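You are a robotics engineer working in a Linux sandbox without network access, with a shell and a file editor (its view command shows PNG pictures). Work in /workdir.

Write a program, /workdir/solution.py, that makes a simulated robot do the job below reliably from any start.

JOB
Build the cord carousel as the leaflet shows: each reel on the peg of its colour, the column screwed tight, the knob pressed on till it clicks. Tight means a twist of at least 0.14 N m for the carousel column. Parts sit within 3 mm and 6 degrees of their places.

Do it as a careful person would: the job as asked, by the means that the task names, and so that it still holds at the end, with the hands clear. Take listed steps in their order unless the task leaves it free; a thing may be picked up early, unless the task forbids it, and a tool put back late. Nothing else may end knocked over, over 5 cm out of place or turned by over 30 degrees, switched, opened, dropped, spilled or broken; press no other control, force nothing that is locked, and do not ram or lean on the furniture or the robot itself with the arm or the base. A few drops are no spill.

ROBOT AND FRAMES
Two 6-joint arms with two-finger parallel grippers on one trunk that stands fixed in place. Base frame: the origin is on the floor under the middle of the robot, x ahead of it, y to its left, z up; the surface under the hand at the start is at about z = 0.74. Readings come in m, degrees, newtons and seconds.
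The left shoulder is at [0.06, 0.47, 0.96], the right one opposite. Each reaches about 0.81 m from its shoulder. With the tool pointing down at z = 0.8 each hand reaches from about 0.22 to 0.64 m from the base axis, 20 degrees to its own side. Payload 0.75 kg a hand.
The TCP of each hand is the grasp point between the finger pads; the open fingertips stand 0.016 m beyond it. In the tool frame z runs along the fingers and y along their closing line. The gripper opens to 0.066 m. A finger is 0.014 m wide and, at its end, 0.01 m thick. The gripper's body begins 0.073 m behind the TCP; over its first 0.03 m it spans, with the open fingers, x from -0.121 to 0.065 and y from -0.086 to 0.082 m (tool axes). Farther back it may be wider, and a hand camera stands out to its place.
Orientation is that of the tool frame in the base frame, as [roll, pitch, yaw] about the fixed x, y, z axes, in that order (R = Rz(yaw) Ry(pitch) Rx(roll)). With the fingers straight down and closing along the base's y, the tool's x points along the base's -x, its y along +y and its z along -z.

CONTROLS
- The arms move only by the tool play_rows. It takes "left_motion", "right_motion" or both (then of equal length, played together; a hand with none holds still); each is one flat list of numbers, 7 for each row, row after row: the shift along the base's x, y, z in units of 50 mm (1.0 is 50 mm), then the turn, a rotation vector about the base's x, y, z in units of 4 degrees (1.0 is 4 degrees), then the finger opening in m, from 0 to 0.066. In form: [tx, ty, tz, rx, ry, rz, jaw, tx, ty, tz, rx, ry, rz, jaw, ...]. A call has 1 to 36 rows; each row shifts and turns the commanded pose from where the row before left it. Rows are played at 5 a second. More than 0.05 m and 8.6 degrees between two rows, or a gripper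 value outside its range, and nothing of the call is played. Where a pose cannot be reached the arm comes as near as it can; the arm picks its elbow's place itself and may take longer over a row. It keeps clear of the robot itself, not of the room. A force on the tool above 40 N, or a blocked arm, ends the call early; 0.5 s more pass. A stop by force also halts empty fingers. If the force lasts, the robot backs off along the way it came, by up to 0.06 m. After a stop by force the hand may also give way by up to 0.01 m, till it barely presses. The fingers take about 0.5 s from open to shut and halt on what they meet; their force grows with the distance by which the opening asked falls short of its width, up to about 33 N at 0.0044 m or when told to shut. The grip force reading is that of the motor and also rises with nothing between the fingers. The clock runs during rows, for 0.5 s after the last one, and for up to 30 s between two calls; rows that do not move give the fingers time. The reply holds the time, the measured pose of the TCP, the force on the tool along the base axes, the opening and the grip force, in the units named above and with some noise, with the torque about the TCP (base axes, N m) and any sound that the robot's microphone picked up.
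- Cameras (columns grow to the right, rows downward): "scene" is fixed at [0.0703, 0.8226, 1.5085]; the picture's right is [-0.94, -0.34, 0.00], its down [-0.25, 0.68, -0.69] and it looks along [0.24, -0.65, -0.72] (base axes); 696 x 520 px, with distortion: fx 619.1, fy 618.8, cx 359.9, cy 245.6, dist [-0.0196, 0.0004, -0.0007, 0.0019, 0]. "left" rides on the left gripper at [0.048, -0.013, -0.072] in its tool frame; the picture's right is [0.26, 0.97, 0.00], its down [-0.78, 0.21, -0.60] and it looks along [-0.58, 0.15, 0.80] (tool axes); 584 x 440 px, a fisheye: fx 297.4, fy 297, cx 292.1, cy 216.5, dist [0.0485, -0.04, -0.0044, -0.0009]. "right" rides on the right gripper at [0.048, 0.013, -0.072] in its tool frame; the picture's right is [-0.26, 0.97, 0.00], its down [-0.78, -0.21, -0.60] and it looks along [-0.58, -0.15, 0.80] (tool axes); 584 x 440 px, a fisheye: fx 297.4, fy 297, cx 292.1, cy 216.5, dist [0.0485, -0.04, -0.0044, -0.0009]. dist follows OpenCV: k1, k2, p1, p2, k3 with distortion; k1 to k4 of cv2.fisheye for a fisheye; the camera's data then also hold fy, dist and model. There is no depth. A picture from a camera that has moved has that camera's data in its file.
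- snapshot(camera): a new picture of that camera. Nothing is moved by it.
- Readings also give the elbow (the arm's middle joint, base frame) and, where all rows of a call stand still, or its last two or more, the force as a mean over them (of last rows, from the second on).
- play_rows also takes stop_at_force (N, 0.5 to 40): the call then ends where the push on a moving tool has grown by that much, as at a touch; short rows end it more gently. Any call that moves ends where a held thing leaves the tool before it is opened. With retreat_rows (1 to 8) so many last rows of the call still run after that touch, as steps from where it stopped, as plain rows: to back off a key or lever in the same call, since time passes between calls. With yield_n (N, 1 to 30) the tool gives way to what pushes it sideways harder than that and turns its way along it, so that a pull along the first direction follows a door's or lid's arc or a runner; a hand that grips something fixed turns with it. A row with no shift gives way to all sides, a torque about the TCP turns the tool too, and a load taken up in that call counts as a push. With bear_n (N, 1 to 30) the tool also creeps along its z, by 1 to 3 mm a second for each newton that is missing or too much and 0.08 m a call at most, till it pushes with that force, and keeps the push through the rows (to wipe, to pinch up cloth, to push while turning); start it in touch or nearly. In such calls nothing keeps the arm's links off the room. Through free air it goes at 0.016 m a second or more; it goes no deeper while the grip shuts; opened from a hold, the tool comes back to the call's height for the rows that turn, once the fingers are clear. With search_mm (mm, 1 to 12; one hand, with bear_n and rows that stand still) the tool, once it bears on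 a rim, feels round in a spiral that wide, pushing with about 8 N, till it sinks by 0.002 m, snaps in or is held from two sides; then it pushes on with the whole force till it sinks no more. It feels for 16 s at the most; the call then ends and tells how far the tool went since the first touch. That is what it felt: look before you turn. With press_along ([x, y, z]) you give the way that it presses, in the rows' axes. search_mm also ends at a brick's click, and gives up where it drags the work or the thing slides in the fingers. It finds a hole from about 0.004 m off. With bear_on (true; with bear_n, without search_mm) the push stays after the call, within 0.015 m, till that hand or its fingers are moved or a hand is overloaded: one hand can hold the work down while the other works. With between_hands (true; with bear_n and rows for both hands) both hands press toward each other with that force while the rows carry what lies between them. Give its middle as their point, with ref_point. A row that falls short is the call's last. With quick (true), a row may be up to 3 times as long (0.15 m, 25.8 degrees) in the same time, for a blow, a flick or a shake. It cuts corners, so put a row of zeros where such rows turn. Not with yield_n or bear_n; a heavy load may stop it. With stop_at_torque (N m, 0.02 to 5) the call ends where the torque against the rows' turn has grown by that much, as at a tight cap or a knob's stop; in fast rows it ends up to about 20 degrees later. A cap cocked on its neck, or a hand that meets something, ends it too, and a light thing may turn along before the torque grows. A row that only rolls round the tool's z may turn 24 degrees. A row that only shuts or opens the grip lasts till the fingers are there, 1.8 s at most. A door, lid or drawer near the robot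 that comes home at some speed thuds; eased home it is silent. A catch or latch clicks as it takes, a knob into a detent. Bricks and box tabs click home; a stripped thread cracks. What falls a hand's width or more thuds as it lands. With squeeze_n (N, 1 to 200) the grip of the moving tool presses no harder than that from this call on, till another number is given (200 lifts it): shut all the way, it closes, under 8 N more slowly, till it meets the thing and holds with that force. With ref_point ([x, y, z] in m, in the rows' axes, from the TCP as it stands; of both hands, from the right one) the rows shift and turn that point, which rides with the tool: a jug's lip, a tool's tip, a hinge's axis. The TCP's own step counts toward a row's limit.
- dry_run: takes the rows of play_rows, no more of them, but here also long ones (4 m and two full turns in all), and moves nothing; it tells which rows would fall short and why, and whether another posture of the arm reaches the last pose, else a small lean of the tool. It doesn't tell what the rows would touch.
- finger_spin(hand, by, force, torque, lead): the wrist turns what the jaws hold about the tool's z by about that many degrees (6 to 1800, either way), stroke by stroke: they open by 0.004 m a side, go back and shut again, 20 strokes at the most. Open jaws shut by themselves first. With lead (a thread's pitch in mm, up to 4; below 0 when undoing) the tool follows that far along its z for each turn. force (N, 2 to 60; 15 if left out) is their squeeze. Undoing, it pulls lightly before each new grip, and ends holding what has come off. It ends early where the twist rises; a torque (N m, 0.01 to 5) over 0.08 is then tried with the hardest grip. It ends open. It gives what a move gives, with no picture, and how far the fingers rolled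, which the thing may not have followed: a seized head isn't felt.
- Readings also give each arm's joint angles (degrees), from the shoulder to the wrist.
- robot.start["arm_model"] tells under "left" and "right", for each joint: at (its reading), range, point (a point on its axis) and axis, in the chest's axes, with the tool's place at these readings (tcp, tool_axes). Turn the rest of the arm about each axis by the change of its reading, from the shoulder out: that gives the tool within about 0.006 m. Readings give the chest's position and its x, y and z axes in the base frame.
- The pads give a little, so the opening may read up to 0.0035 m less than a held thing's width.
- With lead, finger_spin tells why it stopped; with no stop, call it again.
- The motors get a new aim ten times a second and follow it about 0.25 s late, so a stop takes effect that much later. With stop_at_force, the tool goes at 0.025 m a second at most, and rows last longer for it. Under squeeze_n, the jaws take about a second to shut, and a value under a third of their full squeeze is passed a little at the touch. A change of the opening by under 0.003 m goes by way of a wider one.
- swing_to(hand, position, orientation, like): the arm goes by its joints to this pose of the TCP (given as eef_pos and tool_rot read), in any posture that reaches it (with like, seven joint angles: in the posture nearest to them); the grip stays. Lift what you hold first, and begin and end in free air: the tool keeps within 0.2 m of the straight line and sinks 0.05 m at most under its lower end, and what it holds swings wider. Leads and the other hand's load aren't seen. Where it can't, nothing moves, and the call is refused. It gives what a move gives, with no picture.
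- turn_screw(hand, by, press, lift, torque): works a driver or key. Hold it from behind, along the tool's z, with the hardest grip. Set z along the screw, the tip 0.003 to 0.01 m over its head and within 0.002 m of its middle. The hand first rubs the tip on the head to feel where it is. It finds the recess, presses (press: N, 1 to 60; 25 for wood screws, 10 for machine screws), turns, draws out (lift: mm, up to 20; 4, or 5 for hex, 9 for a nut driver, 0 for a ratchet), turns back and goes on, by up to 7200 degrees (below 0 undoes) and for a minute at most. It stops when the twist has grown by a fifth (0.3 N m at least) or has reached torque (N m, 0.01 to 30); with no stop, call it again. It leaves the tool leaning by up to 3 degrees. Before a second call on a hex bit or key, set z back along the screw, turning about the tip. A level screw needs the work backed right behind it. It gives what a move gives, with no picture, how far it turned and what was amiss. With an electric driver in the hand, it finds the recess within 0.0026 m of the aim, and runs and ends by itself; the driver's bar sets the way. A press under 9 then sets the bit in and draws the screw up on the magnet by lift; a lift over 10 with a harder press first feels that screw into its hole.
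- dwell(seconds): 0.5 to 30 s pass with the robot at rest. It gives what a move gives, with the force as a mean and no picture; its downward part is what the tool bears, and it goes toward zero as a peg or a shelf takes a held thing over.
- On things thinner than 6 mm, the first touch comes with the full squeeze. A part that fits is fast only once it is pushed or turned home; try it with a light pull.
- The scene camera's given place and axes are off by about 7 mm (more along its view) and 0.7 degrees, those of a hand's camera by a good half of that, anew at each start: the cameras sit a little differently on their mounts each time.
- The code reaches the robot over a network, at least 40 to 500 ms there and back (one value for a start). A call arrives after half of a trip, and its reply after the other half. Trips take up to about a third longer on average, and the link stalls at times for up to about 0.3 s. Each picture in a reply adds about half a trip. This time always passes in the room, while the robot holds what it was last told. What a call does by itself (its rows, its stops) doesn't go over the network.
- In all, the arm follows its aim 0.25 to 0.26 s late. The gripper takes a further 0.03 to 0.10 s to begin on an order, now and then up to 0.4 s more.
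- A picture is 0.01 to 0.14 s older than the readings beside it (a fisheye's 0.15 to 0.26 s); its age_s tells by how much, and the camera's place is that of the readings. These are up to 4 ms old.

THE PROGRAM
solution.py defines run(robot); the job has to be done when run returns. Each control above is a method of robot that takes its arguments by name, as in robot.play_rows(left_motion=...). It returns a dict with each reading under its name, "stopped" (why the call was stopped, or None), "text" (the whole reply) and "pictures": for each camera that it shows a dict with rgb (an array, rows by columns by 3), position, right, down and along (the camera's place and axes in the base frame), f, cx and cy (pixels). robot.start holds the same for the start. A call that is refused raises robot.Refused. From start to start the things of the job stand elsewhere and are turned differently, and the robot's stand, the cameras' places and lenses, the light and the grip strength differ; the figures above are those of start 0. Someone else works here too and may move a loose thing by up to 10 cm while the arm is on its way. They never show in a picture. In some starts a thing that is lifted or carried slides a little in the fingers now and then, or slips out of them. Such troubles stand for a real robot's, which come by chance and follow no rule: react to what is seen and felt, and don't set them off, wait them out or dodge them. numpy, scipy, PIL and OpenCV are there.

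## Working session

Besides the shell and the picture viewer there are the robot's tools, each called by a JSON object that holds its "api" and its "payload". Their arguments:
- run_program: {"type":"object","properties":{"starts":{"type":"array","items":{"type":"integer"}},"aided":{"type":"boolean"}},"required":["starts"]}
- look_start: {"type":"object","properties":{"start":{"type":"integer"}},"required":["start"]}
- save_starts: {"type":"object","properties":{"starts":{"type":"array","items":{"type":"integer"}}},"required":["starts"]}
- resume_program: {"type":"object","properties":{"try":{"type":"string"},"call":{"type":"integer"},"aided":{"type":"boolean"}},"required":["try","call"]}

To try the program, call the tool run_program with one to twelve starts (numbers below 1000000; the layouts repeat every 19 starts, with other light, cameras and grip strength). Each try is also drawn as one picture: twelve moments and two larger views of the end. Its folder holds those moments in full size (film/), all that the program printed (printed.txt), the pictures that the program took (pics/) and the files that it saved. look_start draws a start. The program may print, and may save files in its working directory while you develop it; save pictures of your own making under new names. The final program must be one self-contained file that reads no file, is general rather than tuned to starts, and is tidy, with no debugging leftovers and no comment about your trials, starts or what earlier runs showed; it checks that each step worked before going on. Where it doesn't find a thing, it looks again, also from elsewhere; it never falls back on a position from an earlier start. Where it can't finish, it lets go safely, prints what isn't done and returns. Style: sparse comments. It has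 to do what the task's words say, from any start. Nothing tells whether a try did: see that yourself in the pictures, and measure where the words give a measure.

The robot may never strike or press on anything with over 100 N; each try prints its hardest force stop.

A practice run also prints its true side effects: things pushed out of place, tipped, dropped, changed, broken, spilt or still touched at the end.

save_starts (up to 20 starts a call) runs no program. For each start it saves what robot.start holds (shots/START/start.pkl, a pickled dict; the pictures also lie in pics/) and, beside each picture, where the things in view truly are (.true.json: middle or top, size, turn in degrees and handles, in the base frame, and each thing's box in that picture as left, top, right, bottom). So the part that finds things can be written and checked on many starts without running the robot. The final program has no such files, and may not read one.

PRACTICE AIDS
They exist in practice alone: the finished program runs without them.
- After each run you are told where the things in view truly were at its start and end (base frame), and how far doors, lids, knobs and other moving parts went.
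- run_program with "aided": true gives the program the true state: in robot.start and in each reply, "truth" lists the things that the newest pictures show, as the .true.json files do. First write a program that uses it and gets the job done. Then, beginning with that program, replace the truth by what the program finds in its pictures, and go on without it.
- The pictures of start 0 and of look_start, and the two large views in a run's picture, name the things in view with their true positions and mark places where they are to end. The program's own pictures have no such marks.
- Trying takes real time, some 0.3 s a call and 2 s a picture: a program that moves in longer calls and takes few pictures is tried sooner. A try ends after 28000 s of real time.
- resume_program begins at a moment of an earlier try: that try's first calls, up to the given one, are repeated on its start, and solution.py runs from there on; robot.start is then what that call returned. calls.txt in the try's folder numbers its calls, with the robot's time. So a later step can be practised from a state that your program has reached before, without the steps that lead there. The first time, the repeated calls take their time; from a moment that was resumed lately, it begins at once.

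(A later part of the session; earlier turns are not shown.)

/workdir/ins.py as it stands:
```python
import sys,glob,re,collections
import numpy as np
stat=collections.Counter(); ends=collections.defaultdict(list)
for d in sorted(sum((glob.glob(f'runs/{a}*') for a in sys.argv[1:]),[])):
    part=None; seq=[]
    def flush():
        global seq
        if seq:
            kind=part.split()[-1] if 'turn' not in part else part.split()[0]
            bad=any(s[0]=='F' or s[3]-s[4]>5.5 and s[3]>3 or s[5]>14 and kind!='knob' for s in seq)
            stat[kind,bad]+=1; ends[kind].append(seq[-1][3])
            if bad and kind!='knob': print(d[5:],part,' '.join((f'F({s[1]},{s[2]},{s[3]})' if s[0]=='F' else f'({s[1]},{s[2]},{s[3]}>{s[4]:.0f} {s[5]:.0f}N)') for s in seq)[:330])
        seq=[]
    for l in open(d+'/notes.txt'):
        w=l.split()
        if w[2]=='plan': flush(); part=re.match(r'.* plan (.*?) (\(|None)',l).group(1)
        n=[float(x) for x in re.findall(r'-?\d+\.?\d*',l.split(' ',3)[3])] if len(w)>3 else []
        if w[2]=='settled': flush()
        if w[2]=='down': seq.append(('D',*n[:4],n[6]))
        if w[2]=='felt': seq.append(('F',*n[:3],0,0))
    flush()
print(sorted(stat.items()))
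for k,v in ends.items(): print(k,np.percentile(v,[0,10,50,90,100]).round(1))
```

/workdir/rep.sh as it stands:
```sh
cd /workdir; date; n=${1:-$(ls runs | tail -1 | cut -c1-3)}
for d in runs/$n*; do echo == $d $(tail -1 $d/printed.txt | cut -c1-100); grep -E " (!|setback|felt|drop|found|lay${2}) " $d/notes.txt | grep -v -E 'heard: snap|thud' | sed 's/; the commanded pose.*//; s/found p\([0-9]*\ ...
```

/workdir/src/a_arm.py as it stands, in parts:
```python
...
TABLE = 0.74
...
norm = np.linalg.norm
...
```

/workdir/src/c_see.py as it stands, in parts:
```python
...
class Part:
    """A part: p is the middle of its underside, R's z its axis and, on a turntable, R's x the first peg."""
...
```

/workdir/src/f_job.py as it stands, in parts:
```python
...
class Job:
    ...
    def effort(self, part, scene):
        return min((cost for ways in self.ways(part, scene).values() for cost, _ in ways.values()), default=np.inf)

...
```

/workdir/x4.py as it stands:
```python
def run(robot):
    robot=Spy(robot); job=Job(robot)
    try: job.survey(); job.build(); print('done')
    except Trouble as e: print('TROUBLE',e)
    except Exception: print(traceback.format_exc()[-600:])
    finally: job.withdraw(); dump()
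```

{"api": "run_program", "payload": {"starts": [0,1,2,3,4,5], "aided": true}}

```text
start 0: the program ran to its end; ended at 1309 s after 598 calls; force stops 0; side effects: none; picture: runs/021_start0/film.png
truly, at the start (base frame, m): carousel foot middle [0.386, 0.118, 0.775], turned -91.0 degrees; thrust ring middle [0.475, 0.237, 0.745], turned -86.0 degrees; large turntable middle [0.496, 0.386, 0.757], turned -86.0 degrees; satin cord reel middle [0.257, -0.069, 0.763], turned -79.0 degrees; satin cord reel middle [0.278, 0.247, 0.763], turned -69.0 degrees; satin cord reel middle [0.241, 0.457, 0.763], turned 102.0 degrees; satin cord reel middle [0.314, -0.225, 0.763], turned -141.0 degrees; satin cord reel middle [0.345, 0.37, 0.763], turned 70.0 degrees; small turntable middle [0.486, -0.126, 0.757], turned -5.0 degrees; satin cord reel middle [0.26, 0.082, 0.763], turned -88.0 degrees; satin cord reel middle [0.41, 0.541, 0.763], turned 147.0 degrees; satin cord reel middle [0.261, 0.161, 0.763], turned 89.0 degrees; satin cord reel middle [0.261, 0.327, 0.763], turned 13.0 degrees; satin cord reel middle [0.341, -0.077, 0.763], turned 74.0 degrees; carousel column middle [0.553, 0.215, 0.787], turned -92.0 degrees; carousel knob middle [0.594, 0.096, 0.761], turned -56.0 degrees
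truly, at the end (base frame, m): carousel foot middle [0.386, 0.118, 0.775], turned -91.0 degrees; large turntable middle [0.386, 0.118, 0.789], turned -121.0 degrees; satin cord reel middle [0.332, 0.151, 0.803], turned -82.0 degrees; satin cord reel middle [0.338, 0.077, 0.803], turned -76.0 degrees; satin cord reel middle [0.448, 0.123, 0.803], turned -118.0 degrees; satin cord reel middle [0.401, 0.179, 0.803], turned 60.0 degrees; small turntable middle [0.386, 0.118, 0.87], turned 37.0 degrees; satin cord reel middle [0.423, 0.069, 0.884], turned -132.0 degrees; satin cord reel middle [0.445, 0.139, 0.884], turned 71.0 degrees; satin cord reel middle [0.385, 0.181, 0.884], turned 86.0 degrees; satin cord reel middle [0.326, 0.137, 0.884], turned -14.0 degrees; satin cord reel middle [0.35, 0.067, 0.884], turned -146.0 degrees; carousel column middle [0.386, 0.118, 0.844], turned -112.0 degrees; carousel knob middle [0.594, 0.096, 0.761], turned -56.0 degrees
TROUBLE there is no way to move the knob

start 1: the program ran to its end; ended at 1080 s after 577 calls; force stops 0; side effects: none; picture: runs/021_start1/film.png
truly, at the start (base frame, m): carousel foot middle [0.424, 0.082, 0.775], turned -89.0 degrees; thrust ring middle [0.297, 0.001, 0.745], turned 82.0 degrees; large turntable middle [0.545, 0.31, 0.757], turned -70.0 degrees; satin cord reel middle [0.273, -0.202, 0.763], turned 155.0 degrees; satin cord reel middle [0.326, 0.234, 0.763], turned -39.0 degrees; satin cord reel middle [0.327, 0.443, 0.763], turned -60.0 degrees; satin cord reel middle [0.427, -0.286, 0.763], turned -40.0 degrees; satin cord reel middle [0.395, 0.32, 0.763], turned 70.0 degrees; small turntable middle [0.573, -0.182, 0.757], turned -94.0 degrees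; satin cord reel middle [0.408, -0.183, 0.763], turned 172.0 degrees; satin cord reel middle [0.439, 0.485, 0.763], turned -18.0 degrees; satin cord reel middle [0.34, -0.09, 0.763], turned 140.0 degrees; satin cord reel middle [0.304, 0.358, 0.763], turned 30.0 degrees; satin cord reel middle [0.314, -0.301, 0.763], turned -61.0 degrees; carousel column middle [0.615, -0.012, 0.787], turned -134.0 degrees; carousel knob middle [0.633, 0.145, 0.761], turned 4.0 degrees
truly, at the end (base frame, m): carousel foot middle [0.424, 0.082, 0.775], turned -89.0 degrees; large turntable middle [0.424, 0.082, 0.789], turned -107.0 degrees; satin cord reel middle [0.364, 0.101, 0.803], turned -175.0 degrees; satin cord reel middle [0.483, 0.102, 0.803], turned 6.0 degrees; small turntable middle [0.424, 0.082, 0.87], turned -28.0 degrees; satin cord reel middle [0.394, 0.026, 0.884], turned -166.0 degrees; satin cord reel middle [0.467, 0.036, 0.884], turned -64.0 degrees; satin cord reel middle [0.481, 0.108, 0.884], turned 178.0 degrees; satin cord reel middle [0.416, 0.143, 0.884], turned 16.0 degrees; satin cord reel middle [0.362, 0.093, 0.884], turned -81.0 degrees; carousel knob middle [0.424, 0.082, 0.899], turned -14.0 degrees
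done

start 2: the program ran to its end; ended at 1136 s after 533 calls; force stops 0; side effects: none; picture: runs/021_start2/film.png
truly, at the start (base frame, m): carousel foot middle [0.299, -0.031, 0.775], turned 1.0 degrees; thrust ring middle [0.359, 0.099, 0.745], turned 107.0 degrees; large turntable middle [0.557, 0.267, 0.757], turned -81.0 degrees; satin cord reel middle [0.283, -0.346, 0.763], turned 102.0 degrees; satin cord reel middle [0.241, 0.31, 0.763], turned -103.0 degrees; satin cord reel middle [0.363, 0.432, 0.763], turned -12.0 degrees; satin cord reel middle [0.266, -0.173, 0.763], turned -8.0 degrees; satin cord reel middle [0.441, 0.04, 0.763], turned 5.0 degrees; small turntable middle [0.442, -0.309, 0.757], turned 161.0 degrees; satin cord reel middle [0.423, -0.046, 0.763], turned -93.0 degrees; satin cord reel middle [0.379, 0.283, 0.763], turned -39.0 degrees; satin cord reel middle [0.586, -0.037, 0.763], turned -87.0 degrees; satin cord reel middle [0.388, 0.185, 0.763], turned -68.0 degrees; satin cord reel middle [0.273, -0.263, 0.763], turned 68.0 degrees; carousel column middle [0.519, -0.134, 0.787], turned -49.0 degrees; carousel knob middle [0.556, 0.069, 0.761], turned 124.0 degrees
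truly, at the end (base frame, m): carousel foot middle [0.299, -0.031, 0.775], turned 1.0 degrees; large turntable middle [0.299, -0.031, 0.789], turned -122.0 degrees; satin cord reel middle [0.246, 0.002, 0.803], turned 108.0 degrees; satin cord reel middle [0.251, -0.072, 0.803], turned -109.0 degrees; satin cord reel middle [0.322, -0.09, 0.803], turned -130.0 degrees; small turntable middle [0.299, -0.031, 0.87], turned -153.0 degrees; satin cord reel middle [0.271, 0.024, 0.884], turned -32.0 degrees; satin cord reel middle [0.237, -0.041, 0.884], turned -79.0 degrees; satin cord reel middle [0.289, -0.093, 0.884], turned -46.0 degrees; satin cord reel middle [0.354, -0.06, 0.884], turned -124.0 degrees; satin cord reel middle [0.343, 0.013, 0.884], turned 70.0 degrees; carousel knob middle [0.299, -0.031, 0.899], turned 100.0 degrees
done

start 3: the program ran to its end; ended at 1032 s after 561 calls; force stops 0; side effects: none; picture: runs/021_start3/film.png
truly, at the start (base frame, m): carousel foot middle [0.423, 0.195, 0.775], turned -101.0 degrees; thrust ring middle [0.638, 0.338, 0.745], turned 92.0 degrees; large turntable middle [0.592, 0.509, 0.757], turned 175.0 degrees; satin cord reel middle [0.401, -0.062, 0.763], turned -85.0 degrees; satin cord reel middle [0.26, 0.199, 0.763], turned -25.0 degrees; satin cord reel middle [0.359, 0.491, 0.763], turned -58.0 degrees; satin cord reel middle [0.324, -0.173, 0.763], turned -105.0 degrees; satin cord reel middle [0.441, 0.431, 0.763], turned -5.0 degrees; small turntable middle [0.535, -0.058, 0.757], turned 90.0 degrees; satin cord reel middle [0.337, 0.055, 0.763], turned -78.0 degrees; satin cord reel middle [0.351, 0.605, 0.763], turned 15.0 degrees; satin cord reel middle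 [0.445, -0.239, 0.763], turned -167.0 degrees; satin cord reel middle [0.297, 0.389, 0.763], turned 0.0 degrees; satin cord reel middle [0.314, -0.074, 0.763], turned -35.0 degrees; carousel column middle [0.446, 0.326, 0.787], turned 95.0 degrees; carousel knob middle [0.642, 0.144, 0.761], turned 45.0 degrees
truly, at the end (base frame, m): carousel foot middle [0.423, 0.195, 0.775], turned -100.0 degrees; large turntable middle [0.423, 0.195, 0.789], turned 136.0 degrees; satin cord reel middle [0.467, 0.239, 0.803], turned -55.0 degrees; satin cord reel middle [0.393, 0.25, 0.803], turned -3.0 degrees; small turntable middle [0.423, 0.195, 0.87], turned 110.0 degrees; satin cord reel middle [0.482, 0.216, 0.884], turned -28.0 degrees; satin cord reel middle [0.42, 0.258, 0.884], turned -40.0 degrees; satin cord reel middle [0.362, 0.212, 0.884], turned -74.0 degrees; satin cord reel middle [0.387, 0.143, 0.884], turned -25.0 degrees; satin cord reel middle [0.462, 0.145, 0.884], turned -25.0 degrees; carousel knob middle [0.423, 0.195, 0.899], turned 38.0 degrees
done

start 4: the program ran to its end; ended at 952 s after 534 calls; force stops 0; side effects: none; picture: runs/021_start4/film.png
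truly, at the start (base frame, m): carousel foot middle [0.362, 0.034, 0.775], turned -89.0 degrees; thrust ring middle [0.495, 0.132, 0.745], turned 168.0 degrees; large turntable middle [0.485, 0.27, 0.757], turned -94.0 degrees; satin cord reel middle [0.271, -0.141, 0.763], turned 82.0 degrees; satin cord reel middle [0.265, 0.484, 0.763], turned -25.0 degrees; satin cord reel middle [0.269, 0.379, 0.763], turned -24.0 degrees; satin cord reel middle [0.441, -0.339, 0.763], turned -59.0 degrees; satin cord reel middle [0.343, 0.225, 0.763], turned 89.0 degrees; small turntable middle [0.503, -0.171, 0.757], turned -12.0 degrees; satin cord reel middle [0.247, 0.192, 0.763], turned 5.0 degrees; satin cord reel middle [0.467, 0.422, 0.763], turned 155.0 degrees; satin cord reel middle [0.347, -0.219, 0.763], turned -4.0 degrees; satin cord reel middle [0.261, 0.267, 0.763], turned 19.0 degrees; satin cord reel middle [0.343, -0.323, 0.763], turned 38.0 degrees; carousel column middle [0.241, 0.113, 0.787], turned 148.0 degrees; carousel knob middle [0.576, 0.082, 0.761], turned -44.0 degrees
truly, at the end (base frame, m): carousel foot middle [0.362, 0.034, 0.775], turned -90.0 degrees; large turntable middle [0.362, 0.034, 0.789], turned -128.0 degrees; satin cord reel middle [0.313, 0.072, 0.803], turned 85.0 degrees; satin cord reel middle [0.31, -0.002, 0.803], turned -101.0 degrees; satin cord reel middle [0.38, -0.026, 0.803], turned -117.0 degrees; satin cord reel middle [0.425, 0.033, 0.803], turned 0.0 degrees; small turntable middle [0.362, 0.034, 0.87], turned 16.0 degrees; satin cord reel middle [0.38, -0.026, 0.884], turned 79.0 degrees; satin cord reel middle [0.424, 0.031, 0.884], turned 113.0 degrees; satin cord reel middle [0.384, 0.092, 0.884],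 turned 90.0 degrees; satin cord reel middle [0.313, 0.073, 0.884], turned 35.0 degrees; satin cord reel middle [0.31, -0.001, 0.884], turned 110.0 degrees; carousel knob middle [0.362, 0.034, 0.899], turned -63.0 degrees
done

start 5: the program ran to its end; ended at 1105 s after 604 calls; force stops 0; side effects: none; picture: runs/021_start5/film.png
truly, at the start (base frame, m): carousel foot middle [0.41, 0.1, 0.775], turned -90.0 degrees; thrust ring middle [0.293, 0.086, 0.745], turned -61.0 degrees; large turntable middle [0.576, 0.35, 0.757], turned 173.0 degrees; satin cord reel middle [0.351, -0.087, 0.763], turned -162.0 degrees; satin cord reel middle [0.275, 0.16, 0.763], turned -143.0 degrees; satin cord reel middle [0.303, 0.456, 0.763], turned 142.0 degrees; satin cord reel middle [0.438, -0.292, 0.763], turned -131.0 degrees; satin cord reel middle [0.421, 0.251, 0.763], turned -71.0 degrees; small turntable middle [0.585, -0.127, 0.757], turned 8.0 degrees; satin cord reel middle [0.287, -0.012, 0.763], turned 105.0 degrees; satin cord reel middle [0.401, 0.361, 0.763], turned -41.0 degrees; satin cord reel middle [0.413, -0.168, 0.763], turned 13.0 degrees; satin cord reel middle [0.309, 0.37, 0.763], turned 31.0 degrees; satin cord reel middle [0.311, -0.17, 0.763], turned -138.0 degrees; carousel column middle [0.547, 0.029, 0.787], turned -101.0 degrees; carousel knob middle [0.641, 0.088, 0.761], turned 44.0 degrees
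truly, at the end (base frame, m): carousel foot middle [0.41, 0.1, 0.775], turned -90.0 degrees; large turntable middle [0.41, 0.1, 0.789], turned 145.0 degrees; satin cord reel middle [0.351, 0.08, 0.803], turned 92.0 degrees; satin cord reel middle [0.41, 0.037, 0.803], turned -90.0 degrees; satin cord reel middle [0.47, 0.082, 0.803], turned -60.0 degrees; small turntable middle [0.409, 0.1, 0.87], turned 11.0 degrees; satin cord reel middle [0.421, 0.038, 0.884], turned 143.0 degrees; satin cord reel middle [0.471, 0.092, 0.884], turned -20.0 degrees; satin cord reel middle [0.436, 0.156, 0.884], turned 60.0 degrees; satin cord reel middle [0.364, 0.144, 0.884], turned 19.0 degrees; satin cord reel middle [0.354, 0.07, 0.884], turned -90.0 degrees; carousel knob middle [0.41, 0.1, 0.899], turned 8.0 degrees
done
```

```bash
cd /workdir && bash rep.sh 021 | cut -c1-100 | grep -v "held thing left"; python ins.py 021
```

```text
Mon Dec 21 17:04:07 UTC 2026
== runs/021_start0 TROUBLE there is no way to move the knob
0 0 drop mode 1
49 105 drop SHIFT [-10.9 -47.4   0. ]
58 153 foot GONE
71 179 found p31 foot [ 11.1  47.4 -69.3] 0.0 False
159 345 drop SHIFT [50.7 26.8  0. ]
168 367 large turntable GONE
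184 408 found p64 large turntable [-50.3 -27.1 -37.3] 0.0 False
290 631 drop SHIFT [-9.3 46.6  0. ]
299 653 large turntable GONE
312 680 found p106 large turntable [  9.1 -47.  -37.3] 0.0 False
435 959 drop SHIFT [-48.8  25.1   0. ]
438 974 large turntable GONE
444 988 found p123 large turntable [  49.4  -25.7 -118.5] 0.0 False
553 1205 drop SHIFT [-27.8  24.5   0. ]
562 1225 small turntable GONE
575 1257 found p162 small turntable [ 27.8 -24.8 -37.5] 0.0 False
597 1302 drop SHIFT [34.8 -0.   0. ]
432 954 twists [ 0.  22.  30.  30.  22.  23.9 24.  22.9 31.  51. ]
== runs/021_start1 done
0 0 drop mode 1
49 89 drop SHIFT [ 20.6 -29.    0. ]
58 135 foot GONE
71 157 found p31 foot [-20.5  29.  -69.3] 0.0 False
93 188 drop SHIFT [49.2 25.1  0. ]
95 196 foot GONE
101 207 found p41 foot [-49.4 -25.8 -69.3] 0.0 False
121 240 drop SHIFT [-10.5 -40.1   0. ]
132 263 large turntable GONE
145 290 found p56 large turntable [ 10.6  39.7 -37.3] 0.0 False
387 752 ! play_rows stopped in row 7 (left hand): the torque grew by the amount asked
407 777 drop SHIFT [ -2.  -48.8   0. ]
410 790 large turntable GONE
416 804 found p108 large turntable [   3.2   48.1 -118.5] 0.0 False
404 772 twists [ 0.  20.9 24.9 30.2 25.9 36.2 34.1 32.  37.2 40.2]
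== runs/021_start2 done
0 0 drop mode 0
65 159 drop ring [-0.1 -0.9 44.6]
67 162 ring SLIP
79 195 found p33 ring [ -0.7   0.4 -31.5] 0.21 True
120 291 drop red reel [-0.1 -0.4 21.2]
254 554 drop column [-0.5  0.6  2.4]
354 783 ! play_rows stopped in row 3 (left hand): the torque grew by the amount asked
504 1074 drop black reel [ 1.  -0.2  7.8]
528 1125 felt left [-0.1 -0.1  1.2]
369 803 twists [ 0. 26. 30. 27. 34. 28. 33. 51.]
== runs/021_start3 done
0 0 drop mode 0
228 394 drop column [-0.2  0.2  3.6]
335 602 ! play_rows stopped in row 7 (left hand): the torque grew by the amount asked
387 691 drop small turntable [ 0.6  0.1 30.2]
389 694 small turntable SLIP
401 747 found p95 small turntable [  1.    1.3 -36.8] 0.74 True
417 801 drop green reel [ 0.6 -0.1 18.6]
504 944 drop purple reel [-1.5  1.  12.6]
553 1017 drop knob [-1.5  0.9  8.6]
556 1023 felt left [ 3.3 -2.3  7.9]
350 622 twists [ 0.  25.  30.3 25.3 35.  28.1 34.2 56.9]
== runs/021_start4 done
0 0 drop mode 0
107 208 drop red reel [-0.3  1.8 22.4]
129 242 orange reel GONE
135 253 found p47 orange reel [34.2 41.  -0. ] 0.0 False
346 631 ! play_rows stopped in row 3 (left hand): the torque grew by the amount asked
405 730 drop green reel [ 0.8 -1.2 21.4]
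502 880 drop black reel [-0.1 -0.9 18.7]
526 923 drop knob [-0.1  0.5  8. ]
529 943 felt left [ 0.1 -0.2  5.4]
364 650 twists [ 0.  19.9 32.1 28.1 38.1 24.1 25.1 27.  24.  37.  45.2]
== runs/021_start5 done
0 0 drop mode 0
65 135 drop ring [ 0.1 -0.5 41.4]
67 138 ring SLIP
79 167 found p33 ring [ -0.2   0.3 -31.7] 1.76 True
114 236 drop red reel [-0.7  0.2 20.1]
249 445 column SLIP
255 455 found p83 column [-5.2 21.4 -0. ] 0.0 False
272 479 drop column [-0.4 -0.2  2.9]
370 670 ! play_rows stopped in row 7 (left hand): the torque grew by the amount asked
412 732 drop small turntable [ 0.  -0.8 26.8]
414 736 small turntable SLIP
426 788 found p108 small turntable [ -0.1   1.5 -35.4] 0.17 True
443 842 drop green reel [ 0.5 -0.5 20. ]
458 869 ! play_rows None left hand out of reach, approached as far as the arm can: row 25 (row 25: t
459 870 left arm was held up: out of reach
547 1010 drop purple reel [ 1.2 -0.4 17.9]
596 1091 drop knob [-0.2  1.2  4.2]
393 692 twists [ 0.  28.  26.  30.1 26.1 29.1 28.1 31.1 32.1 31.1 32.  33.  32.1 34.1 26.  43.1]
021_start1 column (1.2,3.0,6.9>0 7N) (0.2,1.4,0.6>-2 6N)
021_start2 large turntable (-0.5,0.6,34.8>34 2N) (-0.1,-0.1,26.4>25 1N) (0.6,-1.3,23.8>16 9N) (0.3,-0.1,14.7>14 1N) (-0.1,-0.2,4.9>5 2N) (-0.1,-0.4,0.6>-2 7N)
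021_start2 red reel (-0.1,-0.4,21.2>21 3N) (-1.5,-1.7,19.1>11 2N) (-1.2,-2.0,18.9>9 6N)
021_start3 green reel (0.6,-0.1,18.6>19 4N) (0.3,0.3,16.6>9 3N)
021_start3 purple reel (-1.5,1.0,12.6>17 4N) (-1.8,0.9,12.1>3 3N)
021_start4 red reel (-0.3,1.8,22.4>20 2N) (0.4,0.4,18.2>12 2N) (0.7,1.4,18.0>8 6N)
021_start4 green reel (0.8,-1.2,21.4>19 5N) (0.5,-0.3,17.0>11 5N) (0.7,-0.9,16.5>7 8N)
021_start4 black reel (-0.1,-0.9,18.7>20 4N) (0.1,-1.1,14.6>9 3N) (0.8,-1.3,14.2>5 10N)
021_start5 red reel (-0.7,0.2,20.1>20 4N) (-0.9,0.6,19.2>10 4N)
021_start5 green reel (0.5,-0.5,20.0>20 1N) (0.6,-0.6,20.3>10 3N)
021_start5 purple reel (1.2,-0.4,17.9>18 4N) (1.1,0.4,16.1>8 4N)
[(('column', False), 5), (('column', True), 1), (('knob', False), 2), (('knob', True), 3), (('large', False), 5), (('large', True), 1), (('reel', False), 53), (('reel', True), 9), (('ring', False), 6), (('small', False), 6)]
ring [-0.6 -0.1  1.1 43.  44.6]
large [0.1 0.2 0.5 0.9 1.2]
reel [-2.6 -0.9  0.5 15.9 20.3]
column [0.6 0.7 1.6 2.  2.1]
small [ 0.6  0.6  1.4 28.5 30.2]
knob [0.8 1.  1.3 6.9 7.9]
```

```bash
cd /workdir && grep -n -B8 -A14 "out of reach, appr" runs/021_start5/notes.txt | cut -c1-330; awk '/ plan knob/{f=1} f' runs/021_start3/notes.txt | cut -c1-120 | tail -22
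```

```text
250-445 845 inspect p114 green reel [ 1.2 -0.4 18.5] [-0.3  0.9 -0. ] (0.26, 0.68)
251-448 849 sight p115 green reel [ 2.3 -2.4  0. ] [0. 0. 0.] (0.84, 154.0)
252-448 849 plan teal reel (0.3, 'left', 0)
253-450 854 sight p116 teal reel [-0.8  0.2  0. ] [0. 0. 0.] (0.77, 172.0)
254-452 856 sight p117 teal reel [ 1.3 -0.3  0. ] [0. 0. 0.] (0.65, 230.0)
255-452 856 grasp left [-0.6  1.2  8. ]
256-455 860 shut left 47.9
257-457 861 inspect p118 teal reel [-1.8  0.2  2. ] [-0.2 -1.5 -0. ] (0.63, 0.6)
258:458 869 ! play_rows None left hand out of reach, approached as far as the arm can: row 25 (row 25: the arm is stretched; short by 0.004 m and 0.0 degrees)
259-459 870 setback the left arm was held up: out of reach
260-461 877 inspect p119 teal reel [ 0.2 -0.4 -1.3] [ 0.  -0.4  0. ] (0.63, 0.6)
261-463 879 set left [ 1.9 -2.5 -0.5]
262-466 882 sight p120 teal reel [-0.7  0.2  0. ] [0. 0. 0.] (0.72, 198.0)
263-466 882 plan teal reel (1.1, 'left', 0)
264-468 885 sight p121 teal reel [-0.1  0.2  0. ] [0. 0. 0.] (0.76, 187.0)
265-470 887 sight p122 teal reel [-1.1  0.   0. ] [0. 0. 0.] (0.56, 245.0)
266-470 887 grasp left [-0.4  1.  -7.7]
267-472 890 shut left 48.0
268-474 892 inspect p123 teal reel [-2.9  1.6  0.9] [-0.1 -1.6 -0. ] (0.65, 0.61)
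269-476 898 inspect p124 teal reel [ 0.3 -0.2 -0.2] [-0.  -0.4 -0. ] (0.69, 0.64)
270-476 898 sight p124 small turntable [ 0.  -0.8  0. ] [0.  0.  0.3] (0.72, 341.0)
271-479 901 inspect p125 teal reel [-0.1  0.3 -0.5] [-0.2  0.  -0. ] (0.7, 0.66)
272-479 901 over left [ 1.7 -2.5 10.1]
534 988 plan knob (5.1, 'left', 30)
536 993 sight p133 knob [-0.8  1.2  0. ] [0. 0. 0.] (0.73, 90.0)
538 995 sight p134 knob [ 0.4 -0.   0. ] [0. 0. 0.] (0.71, 109.0)
538 995 grasp left [-4.3  0.4  1.1]
541 999 shut left 32.3
543 1000 inspect p135 knob [ 0.1 -0.3  1.1] [ 0.8  2.7 -0.5] (0.7, 0.66)
545 1008 inspect p136 knob [ 0.  -0.1  0.3] [ 0.   0.3 -0. ] (0.64, 0.6)
545 1008 sight p136 small turntable [ 0.  -0.5  0. ] [ 0.   0.  -0.1] (0.64, 708.0)
548 1011 inspect p137 knob [ 0.4 -0.2 -2.2] [-0.7 -1.6  0.4] (0.63, 0.61)
548 1011 over left [-3.6  2.   6.9]
552 1016 settled left [-3.   2.5  7.4]
553 1017 down left [-1.5  0.9  8.6] 10 [2.4, -1.7, 5.8]
553 1017 drop knob [-1.5  0.9  8.6]
554 1020 down left [-1.3  0.5  8.8] -1 [4.0, -1.1, 1.7]
555 1022 ! play_rows stopped in row 3 (left hand): it sank and bears again, or is held from two sides; the commanded pos
556 1023 felt left [ 3.3 -2.3  7.9]
```

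```bash
cd /workdir && cat t7.py | head -50
```

```text
# offline dry run of the planner: parts are teleported, ways are only computed
from off import *
import off
from lay import truth
class R0:
    start={f'{s}_{k}':v for s,y in (('left',.5),('right',-.5)) for k,v in (('eef_pos',[.3,y,1.]),('tool_rot',[180,0,180]),('opening',.066))}
def note(w,*a):
    if w=='setback': O.append('SETBACK '+a[0])
    if w=='plan': O.append((a[0].split()[0][:3])+':'+(f'{a[1][1][0]}{a[1][2]}' if a[1] else '-')+(f'({a[1][0]})' if a[1] and a[1][0]>6 else ''))
    if w=='relay': O.append(f'[{a[0].split()[0][:3]} {a[1]:.0f} {a[4].side[0]}{a[5]}'+(f' B{len(a[3])}' if a[3] else '')+']')
    if w=='strokes': O.append(f'S:{a[0].side[0]}{a[1]}/{a[2]:.0f}')
off.note=note
def follow(h,poses,**k):
    h.p,h.R=poses[-1]; h.opening=max(h.jaw,GRIPS[h.held.kind][0] if h.held else 0)
    if h.held: h.held.p,h.held.R=h.p+h.R@h.hold[0],h.R@h.hold[1]
    return True
def grip(h,j,**k):
    h.jaw=h.opening=min(j,OPEN); h.heard='snap'
    if j==0:
        q=min([p for p in J[0].parts if not p.fitted],key=lambda p:norm((p.p-h.p)[:2])); h.opening=GRIPS[q.kind][0]-.0015
J=[0]; Hand.resync=lambda h:setattr(h,'heard','snap')
Hand.follow=follow; Hand.grip=grip; Job.look=Job.inspect=lambda *a:None; Job.sight=Job.review=lambda *a:True
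def screw(j):
    h,t,a,b=j.strokes(np.r_[j.top.p[:2],TABLE+.11]); note('strokes',h,t,a-b); return True
Job.screw=screw
for s in ([int(a) for a in sys.argv[2:]] or range(19))[int(sys.argv[1])::2]:
    rng=np.random.default_rng(s+int(os.environ.get('SEED',0))); J[0]=j=Job(R0); O=[]; t=time.time()
    for h in j.hands: h.reply={h.side+'_wrist_force':[0,0,0]}; h.errors[:6]=rng.normal(size=6)*[1,1,1.5,2,2,2]
    j.parts=P=[Part(NAME[t['name']],t['centre'][:2]+[TABLE],rz(t['yaw']-90)) for t in truth(s) if t['name'] in NAME]
    for p,c in zip([p for p in P if p.kind=='reel'],rng.permutation(TIERS['large']+TIERS['small'])): p.colour=str(c)
    for p in P: p.pegs=list(TIERS.get(p.kind,()))
    j.top=j.the('foot'); j.top.fitted=True; j.wall=max(p.p[0]+p.radius for p in P)+.025
    j.ground=cv2.convexHull(np.float32([(p.p+p.radius*rz(a)[:,0])[:2] for p in P for a in range(0,360,20)]))
    try: j.build()
    except Trouble as e: O.append('TROUBLE '+str(e))
    print(s,round(time.time()-t),*O,flush=True)
```

```bash
cd /workdir && cat > st.py <<'E'
import sys,glob,re
import numpy as np
np.set_printoptions(precision=1,suppress=True)
A={'grasp':[],'over':[],'settled':[]}
for d in sorted(sum((glob.glob(f'runs/{a}*') for a in sys.argv[1:]),[])):
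    for l in open(d+'/notes.txt'):
        w=l.split()
        if w[2]=='plan': part=l.split(' ',3)[3].strip()
        if w[2] in A:
            n=np.array([float(x) for x in re.findall(r'-?\d+\.?\d*',l.split(' ',3)[3])]); A[w[2]].append(n)
            if w[2]=='settled' and np.hypot(*n[:2])>1.6: print(d[5:],part,l.strip())
for k,v in A.items():
    v=np.array(v); print(k,len(v),np.percentile(np.hypot(v[:,0],v[:,1]),[50,90,99,100]),np.percentile(v[:,2],[0,1,10,50,90,99,100]))
E
python st.py 020 021; grep -E " (grasp|over|settled) " runs/021_start5/notes.txt | tail -22 | tr '\n' ';'
```

```text
020_start100 pink reel (0.9, 'right', 8) 168 359 settled right [-2.3 -0.9 -0.2]
020_start100 black reel (1.6, 'right', 16) 477 1074 settled right [-1.5  1.3  8.8]
020_start103 black reel (1.8, 'right', 16) 463 870 settled right [-0.6 -1.8  0.9]
020_start104 red reel (0.4, 'right', 8) 135 296 settled right [1.8 0.9 6.3]
020_start104 green reel (2.9, 'right', 23) 450 937 settled right [1.4 1.3 9.6]
020_start105 orange reel (0.0, 'left', 0) 136 268 settled left [1.7 0.  4.9]
020_start105 white reel (1.4, 'left', -10) 204 383 settled left [ 0.9 -2.3  7.1]
020_start105 column (0.0, 'left', 0) 266 561 settled left [-2.4  0.   4.7]
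020_start107 knob (1.4, 'left', 0) 487 900 settled left [ 1.7 -1.4  3.8]
020_start109 small turntable (6.3, 'left', 30) 405 876 settled left [-1.2  1.3  2.4]
021_start1 orange reel (0.0, 'left', 0) 182 355 settled left [-0.8  2.8  0.9]
021_start1 yellow reel (1.3, 'left', 8) 204 392 settled left [ 3.4 -1.9 10.6]
021_start1 green reel (1.3, 'right', 8) 457 875 settled right [0.3 2.7 1.1]
021_start2 large turntable (0.0, 'left', 0) 95 243 settled left [ 1.6 -1.4  6.3]
021_start2 orange reel (0.5, 'left', 0) 145 339 settled left [-1.3  1.   5.4]
021_start2 blue reel (5.7, 'right', 30) 457 982 settled right [-1.1 -2.   2. ]
021_start3 knob (5.1, 'left', 30) 552 1016 settled left [-3.   2.5  7.4]
021_start4 pink reel (1.6, 'right', 16) 196 352 settled right [ 1.5 -1.3  4.5]
021_start4 teal reel (0.3, 'left', 8) 428 766 settled left [-2.5  1.9  5.4]
021_start4 knob (3.6, 'left', 23) 525 922 settled left [ 0.7 -1.5  5. ]
grasp 256 [ 1.3  3.1  5.  10.9] [-7.7 -3.7 -1.4 -0.1  1.6  5.1  8. ]
over 231 [1.2 2.6 4.1 4.5] [-1.4  0.9  3.3  5.7  7.7  9.7 11. ]
settled 231 [0.5 1.5 3.1 3.9] [-0.2  1.   2.8  4.1  5.4  8.4 10.6]
410 729 over right [ 0.  -0.9  5.1];411 730 settled right [0.6 0.2 3.7];431 825 grasp left [ 3.1  0.2 -0.2];441 840 over left [-0.3  0.   7. ];442 841 settled left [ 0.1 -0.4  4.1];452 856 grasp left [-0.6  1.2  8. ];470 887 grasp left [-0.4  1.  -7.7];479 901 over left [ 1.7 -2.5 10.1];483 905 settled left [-0.3  0.2  4.6];495 928 grasp right [0.8 3.8 1.7];512 960 grasp left [ 0.5 -0.3  0.9];520 974 over left [-0.3  0.9  5. ];523 977 settled left [-0.1  0.4  2.4];534 992 grasp left [0.1 0.1 0.1];542 1005 over left [0.7 1.4 5.6];546 1009 settled left [-0.8 -0.1  1.8];557 1028 grasp right [-2.   0.3 -1.7];566 1041 over right [-2.  -0.3  6. ];570 1046 settled right [0.3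 0.5 3.9];582 1069 grasp left [-2.2  1.   4.4];591 1085 over left [0.9 0.3 3.9];595 1090 settled left [0.1 1.  3. ];
```

```bash
cd /workdir && cat off.py; cat > t10.py <<'E'
from off import *
import off
class R0:
    start={f'{s}_{k}':v for s,y in (('left',.5),('right',-.5)) for k,v in (('eef_pos',[.3,y,1.]),('tool_rot',[180,0,180]),('opening',.066))}
j=Job(R0); kind=sys.argv[1]; stage=sys.argv[2]; c=np.array([.39,.11])
foot=Part('foot',[*c,TABLE]); L=Part('large',[*c,TABLE+.032]); L.loaded=set(range(3 if stage=='low' else 5)); S=Part('small',[*c,TABLE+.113]); S.loaded=set(range(5)); S.axial=[('column',TABLE+.057)]
L.axial=[('foot',TABLE)]
scene=[foot,L]+[S]*(stage=='full'); j.wall=.65
for x in np.arange(.60,.2,-.02):
    row=''
    for y in np.arange(.31,-.1,-.02):
        p=Part(kind,[x,y,TABLE])
        if norm(p.p[:2]-c)<.096+p.radius+.005: row+=' .'; continue
        e=j.effort(p,scene+[p]); row+=' #' if e>99 else f'{min(e,9):2.0f}'
    print(f'{x:.2f}',row,flush=True)
E
export OMP_NUM_THREADS=1; (timeout 550 python t10.py knob full > m1.txt &  timeout 550 python t10.py reel low > m2.txt; wait); paste m1.txt m2.txt
```

```text
import pickle,glob,sys,time,os
for f in sorted(glob.glob('src/*.py')): exec(compile(open(f).read(),f,'exec'))
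from mont import mont,plot
np.set_printoptions(precision=2,suppress=True,linewidth=200)
NAME={'carousel foot':'foot','thrust ring':'ring','large turntable':'large','small turntable':'small','satin cord reel':'reel','carousel column':'column','carousel knob':'knob'}
def log(run):
    L=pickle.load(open(f'runs/{run}/log.pkl','rb'))
    for e in L:
        if isinstance(e[2],dict):
            for p in (e[2].get('pictures') or {}).values(): p['rgb']=cv2.imdecode(p['rgb'],1)
    return L
def load(run,n=22):
    L=log(run)
    class R: start=L[0][2]
    H={s:Hand(R,s) for s in ('left','right')}; V=[]; T={}
    for name,k,r in L:
        if not isinstance(r,dict): continue
        for t in r.get('truth',[]): T[(t['name'],tuple(t['centre']))]=t
        if name=='snapshot':
            V.append(View(H[k['camera']],r['pictures'][k['camera']]))
            if len(V)==n: break
        elif 'left_opening' in r:
            for h in H.values(): h.read(r)
    return list(H.values()),V,[Part(NAME[t['name']],t['centre'][:2]+[t['foot_top_z'][0]],rz(t['yaw']-90)) for t in T.values() if t["name"] in NAME]
def draw(v,parts,scene=None,sc=1):
    im=cv2.resize(v.image[:,:,::-1].astype(np.uint8),None,fx=sc,fy=sc,interpolation=cv2.INTER_CUBIC)
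    for u in v.outline(parts,scene or parts)[1]: cv2.circle(im,tuple(np.round(((u+.5)*sc-.5)*16).astype(int)),8*sc,(0,255,0),-1,cv2.LINE_AA,4)
    cv2.drawContours(im,cv2.findContours(cv2.resize(v.clear.astype(np.uint8),None,fx=sc,fy=sc),1,1)[0],-1,(255,0,255))
    return im
RUNS=sorted(os.path.basename(f) for f in glob.glob('runs/00[67]*'))
def loadcal(run):
    H,V,T=load(run); E,S,F=pickle.load(open(f'runs/{run}/cal.pkl','rb'))
    for h,e in zip(H,E): h.errors=e
    for v,f in zip(V,F): v.fix=f; v.place(); v.mask()
    return H,V,[Part(*s) for s in S]
0.60  0 0 0 0 0 1 1 1 1 2 2 3 3 4 # # 6 5 4 3 3	0.60  0 0 0 0 0 1 1 1 1 2 2 3 3 4 5 6 6 5 4 3 3
0.58  0 0 0 0 0 0 0 1 1 1 2 3 4 # 4 6 5 4 3 2 2	0.58  0 0 0 0 0 0 0 1 1 1 1 2 2 3 4 5 5 4 3 2 2
0.56  0 0 0 0 0 0 0 0 0 5 3 9 # # 7 5 4 3 2 2 1	0.56  0 0 0 0 0 0 0 0 0 1 1 1 2 3 4 4 4 3 2 2 1
0.54  0 0 0 0 0 0 0 2 3 5 9 # # # 7 5 3 2 2 1 1	0.54  0 0 0 0 0 0 0 0 0 0 1 2 1 4 5 3 3 2 2 1 1
0.52  0 0 0 0 0 1 1 3 4 6 # # # # 8 4 3 1 1 1 1	0.52  0 0 0 0 0 0 0 0 0 1 1 # # 9 4 3 2 1 1 1 1
0.50  0 0 0 0 0 2 2 5 . . . . . # 6 4 2 1 1 0 0	0.50  0 0 0 0 0 0 0 . . . . . . . 3 2 1 1 1 0 0
0.48  0 0 0 0 1 3 4 . . . . . . . # 3 2 1 1 0 0	0.48  0 0 0 0 0 0 . . . . . . . . . 1 1 1 0 0 0
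0.46  0 0 0 1 1 4 . . . . . . . . . 7 2 1 0 0 0	0.46  0 0 0 0 0 . . . . . . . . . . . 1 0 0 0 0
0.44  0 0 1 1 4 . . . . . . . . . . . 4 2 1 0 0	0.44  0 0 0 0 1 . . . . . . . . . . . 1 0 0 0 0
0.42  0 0 1 2 4 . . . . . . . . . . . 5 3 1 0 0	0.42  0 0 0 0 . . . . . . . . . . . . . 0 0 0 0
0.40  0 0 1 2 5 . . . . . . . . . . . 5 3 1 0 0	0.40  0 0 0 0 . . . . . . . . . . . . . 0 0 0 0
0.38  0 0 2 2 5 . . . . . . . . . . . 5 2 1 0 0	0.38  0 0 0 0 . . . . . . . . . . . . . 0 0 0 0
0.36  0 0 2 3 3 . . . . . . . . . . . 3 2 1 0 0	0.36  0 0 0 0 . . . . . . . . . . . . . 0 0 0 0
0.34  0 0 1 3 4 . . . . . . . . . . . 3 1 1 0 0	0.34  0 0 0 0 0 . . . . . . . . . . . 0 0 0 0 0
0.32  0 0 0 2 3 5 . . . . . . . . . 6 2 1 0 0 0	0.32  0 0 0 0 0 . . . . . . . . . . . 0 0 0 0 0
0.30  0 0 0 1 2 4 # . . . . . . . # 4 1 0 0 0 0	0.30  0 0 0 0 0 0 . . . . . . . . . 0 0 0 0 0 0
0.28  0 0 0 1 0 3 6 # . . . . . # 7 2 1 0 0 0 0	0.28  0 0 0 0 0 0 0 . . . . . . . 0 0 0 0 0 0 0
0.26  0 0 0 0 1 2 # # # # # # # # # 0 0 0 0 0 0	0.26  0 0 0 0 0 0 0 0 0 0 0 0 0 0 0 0 0 0 0 0 0
0.24  0 0 0 1 1 7 # # # # # # # # # 5 0 0 0 0 0	0.24  0 0 0 0 0 0 0 0 0 0 0 0 0 0 0 0 0 0 0 0 0
0.22  1 1 1 1 2 5 # # # # # # # # # 6 2 2 2 1 1	0.22  1 1 1 1 1 2 2 1 1 2 1 2 1 1 1 1 1 1 1 1 1
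```

```bash
cd /workdir && cat src/*.py dev.py x4.py > solution.py
```

```text
(no output)
```

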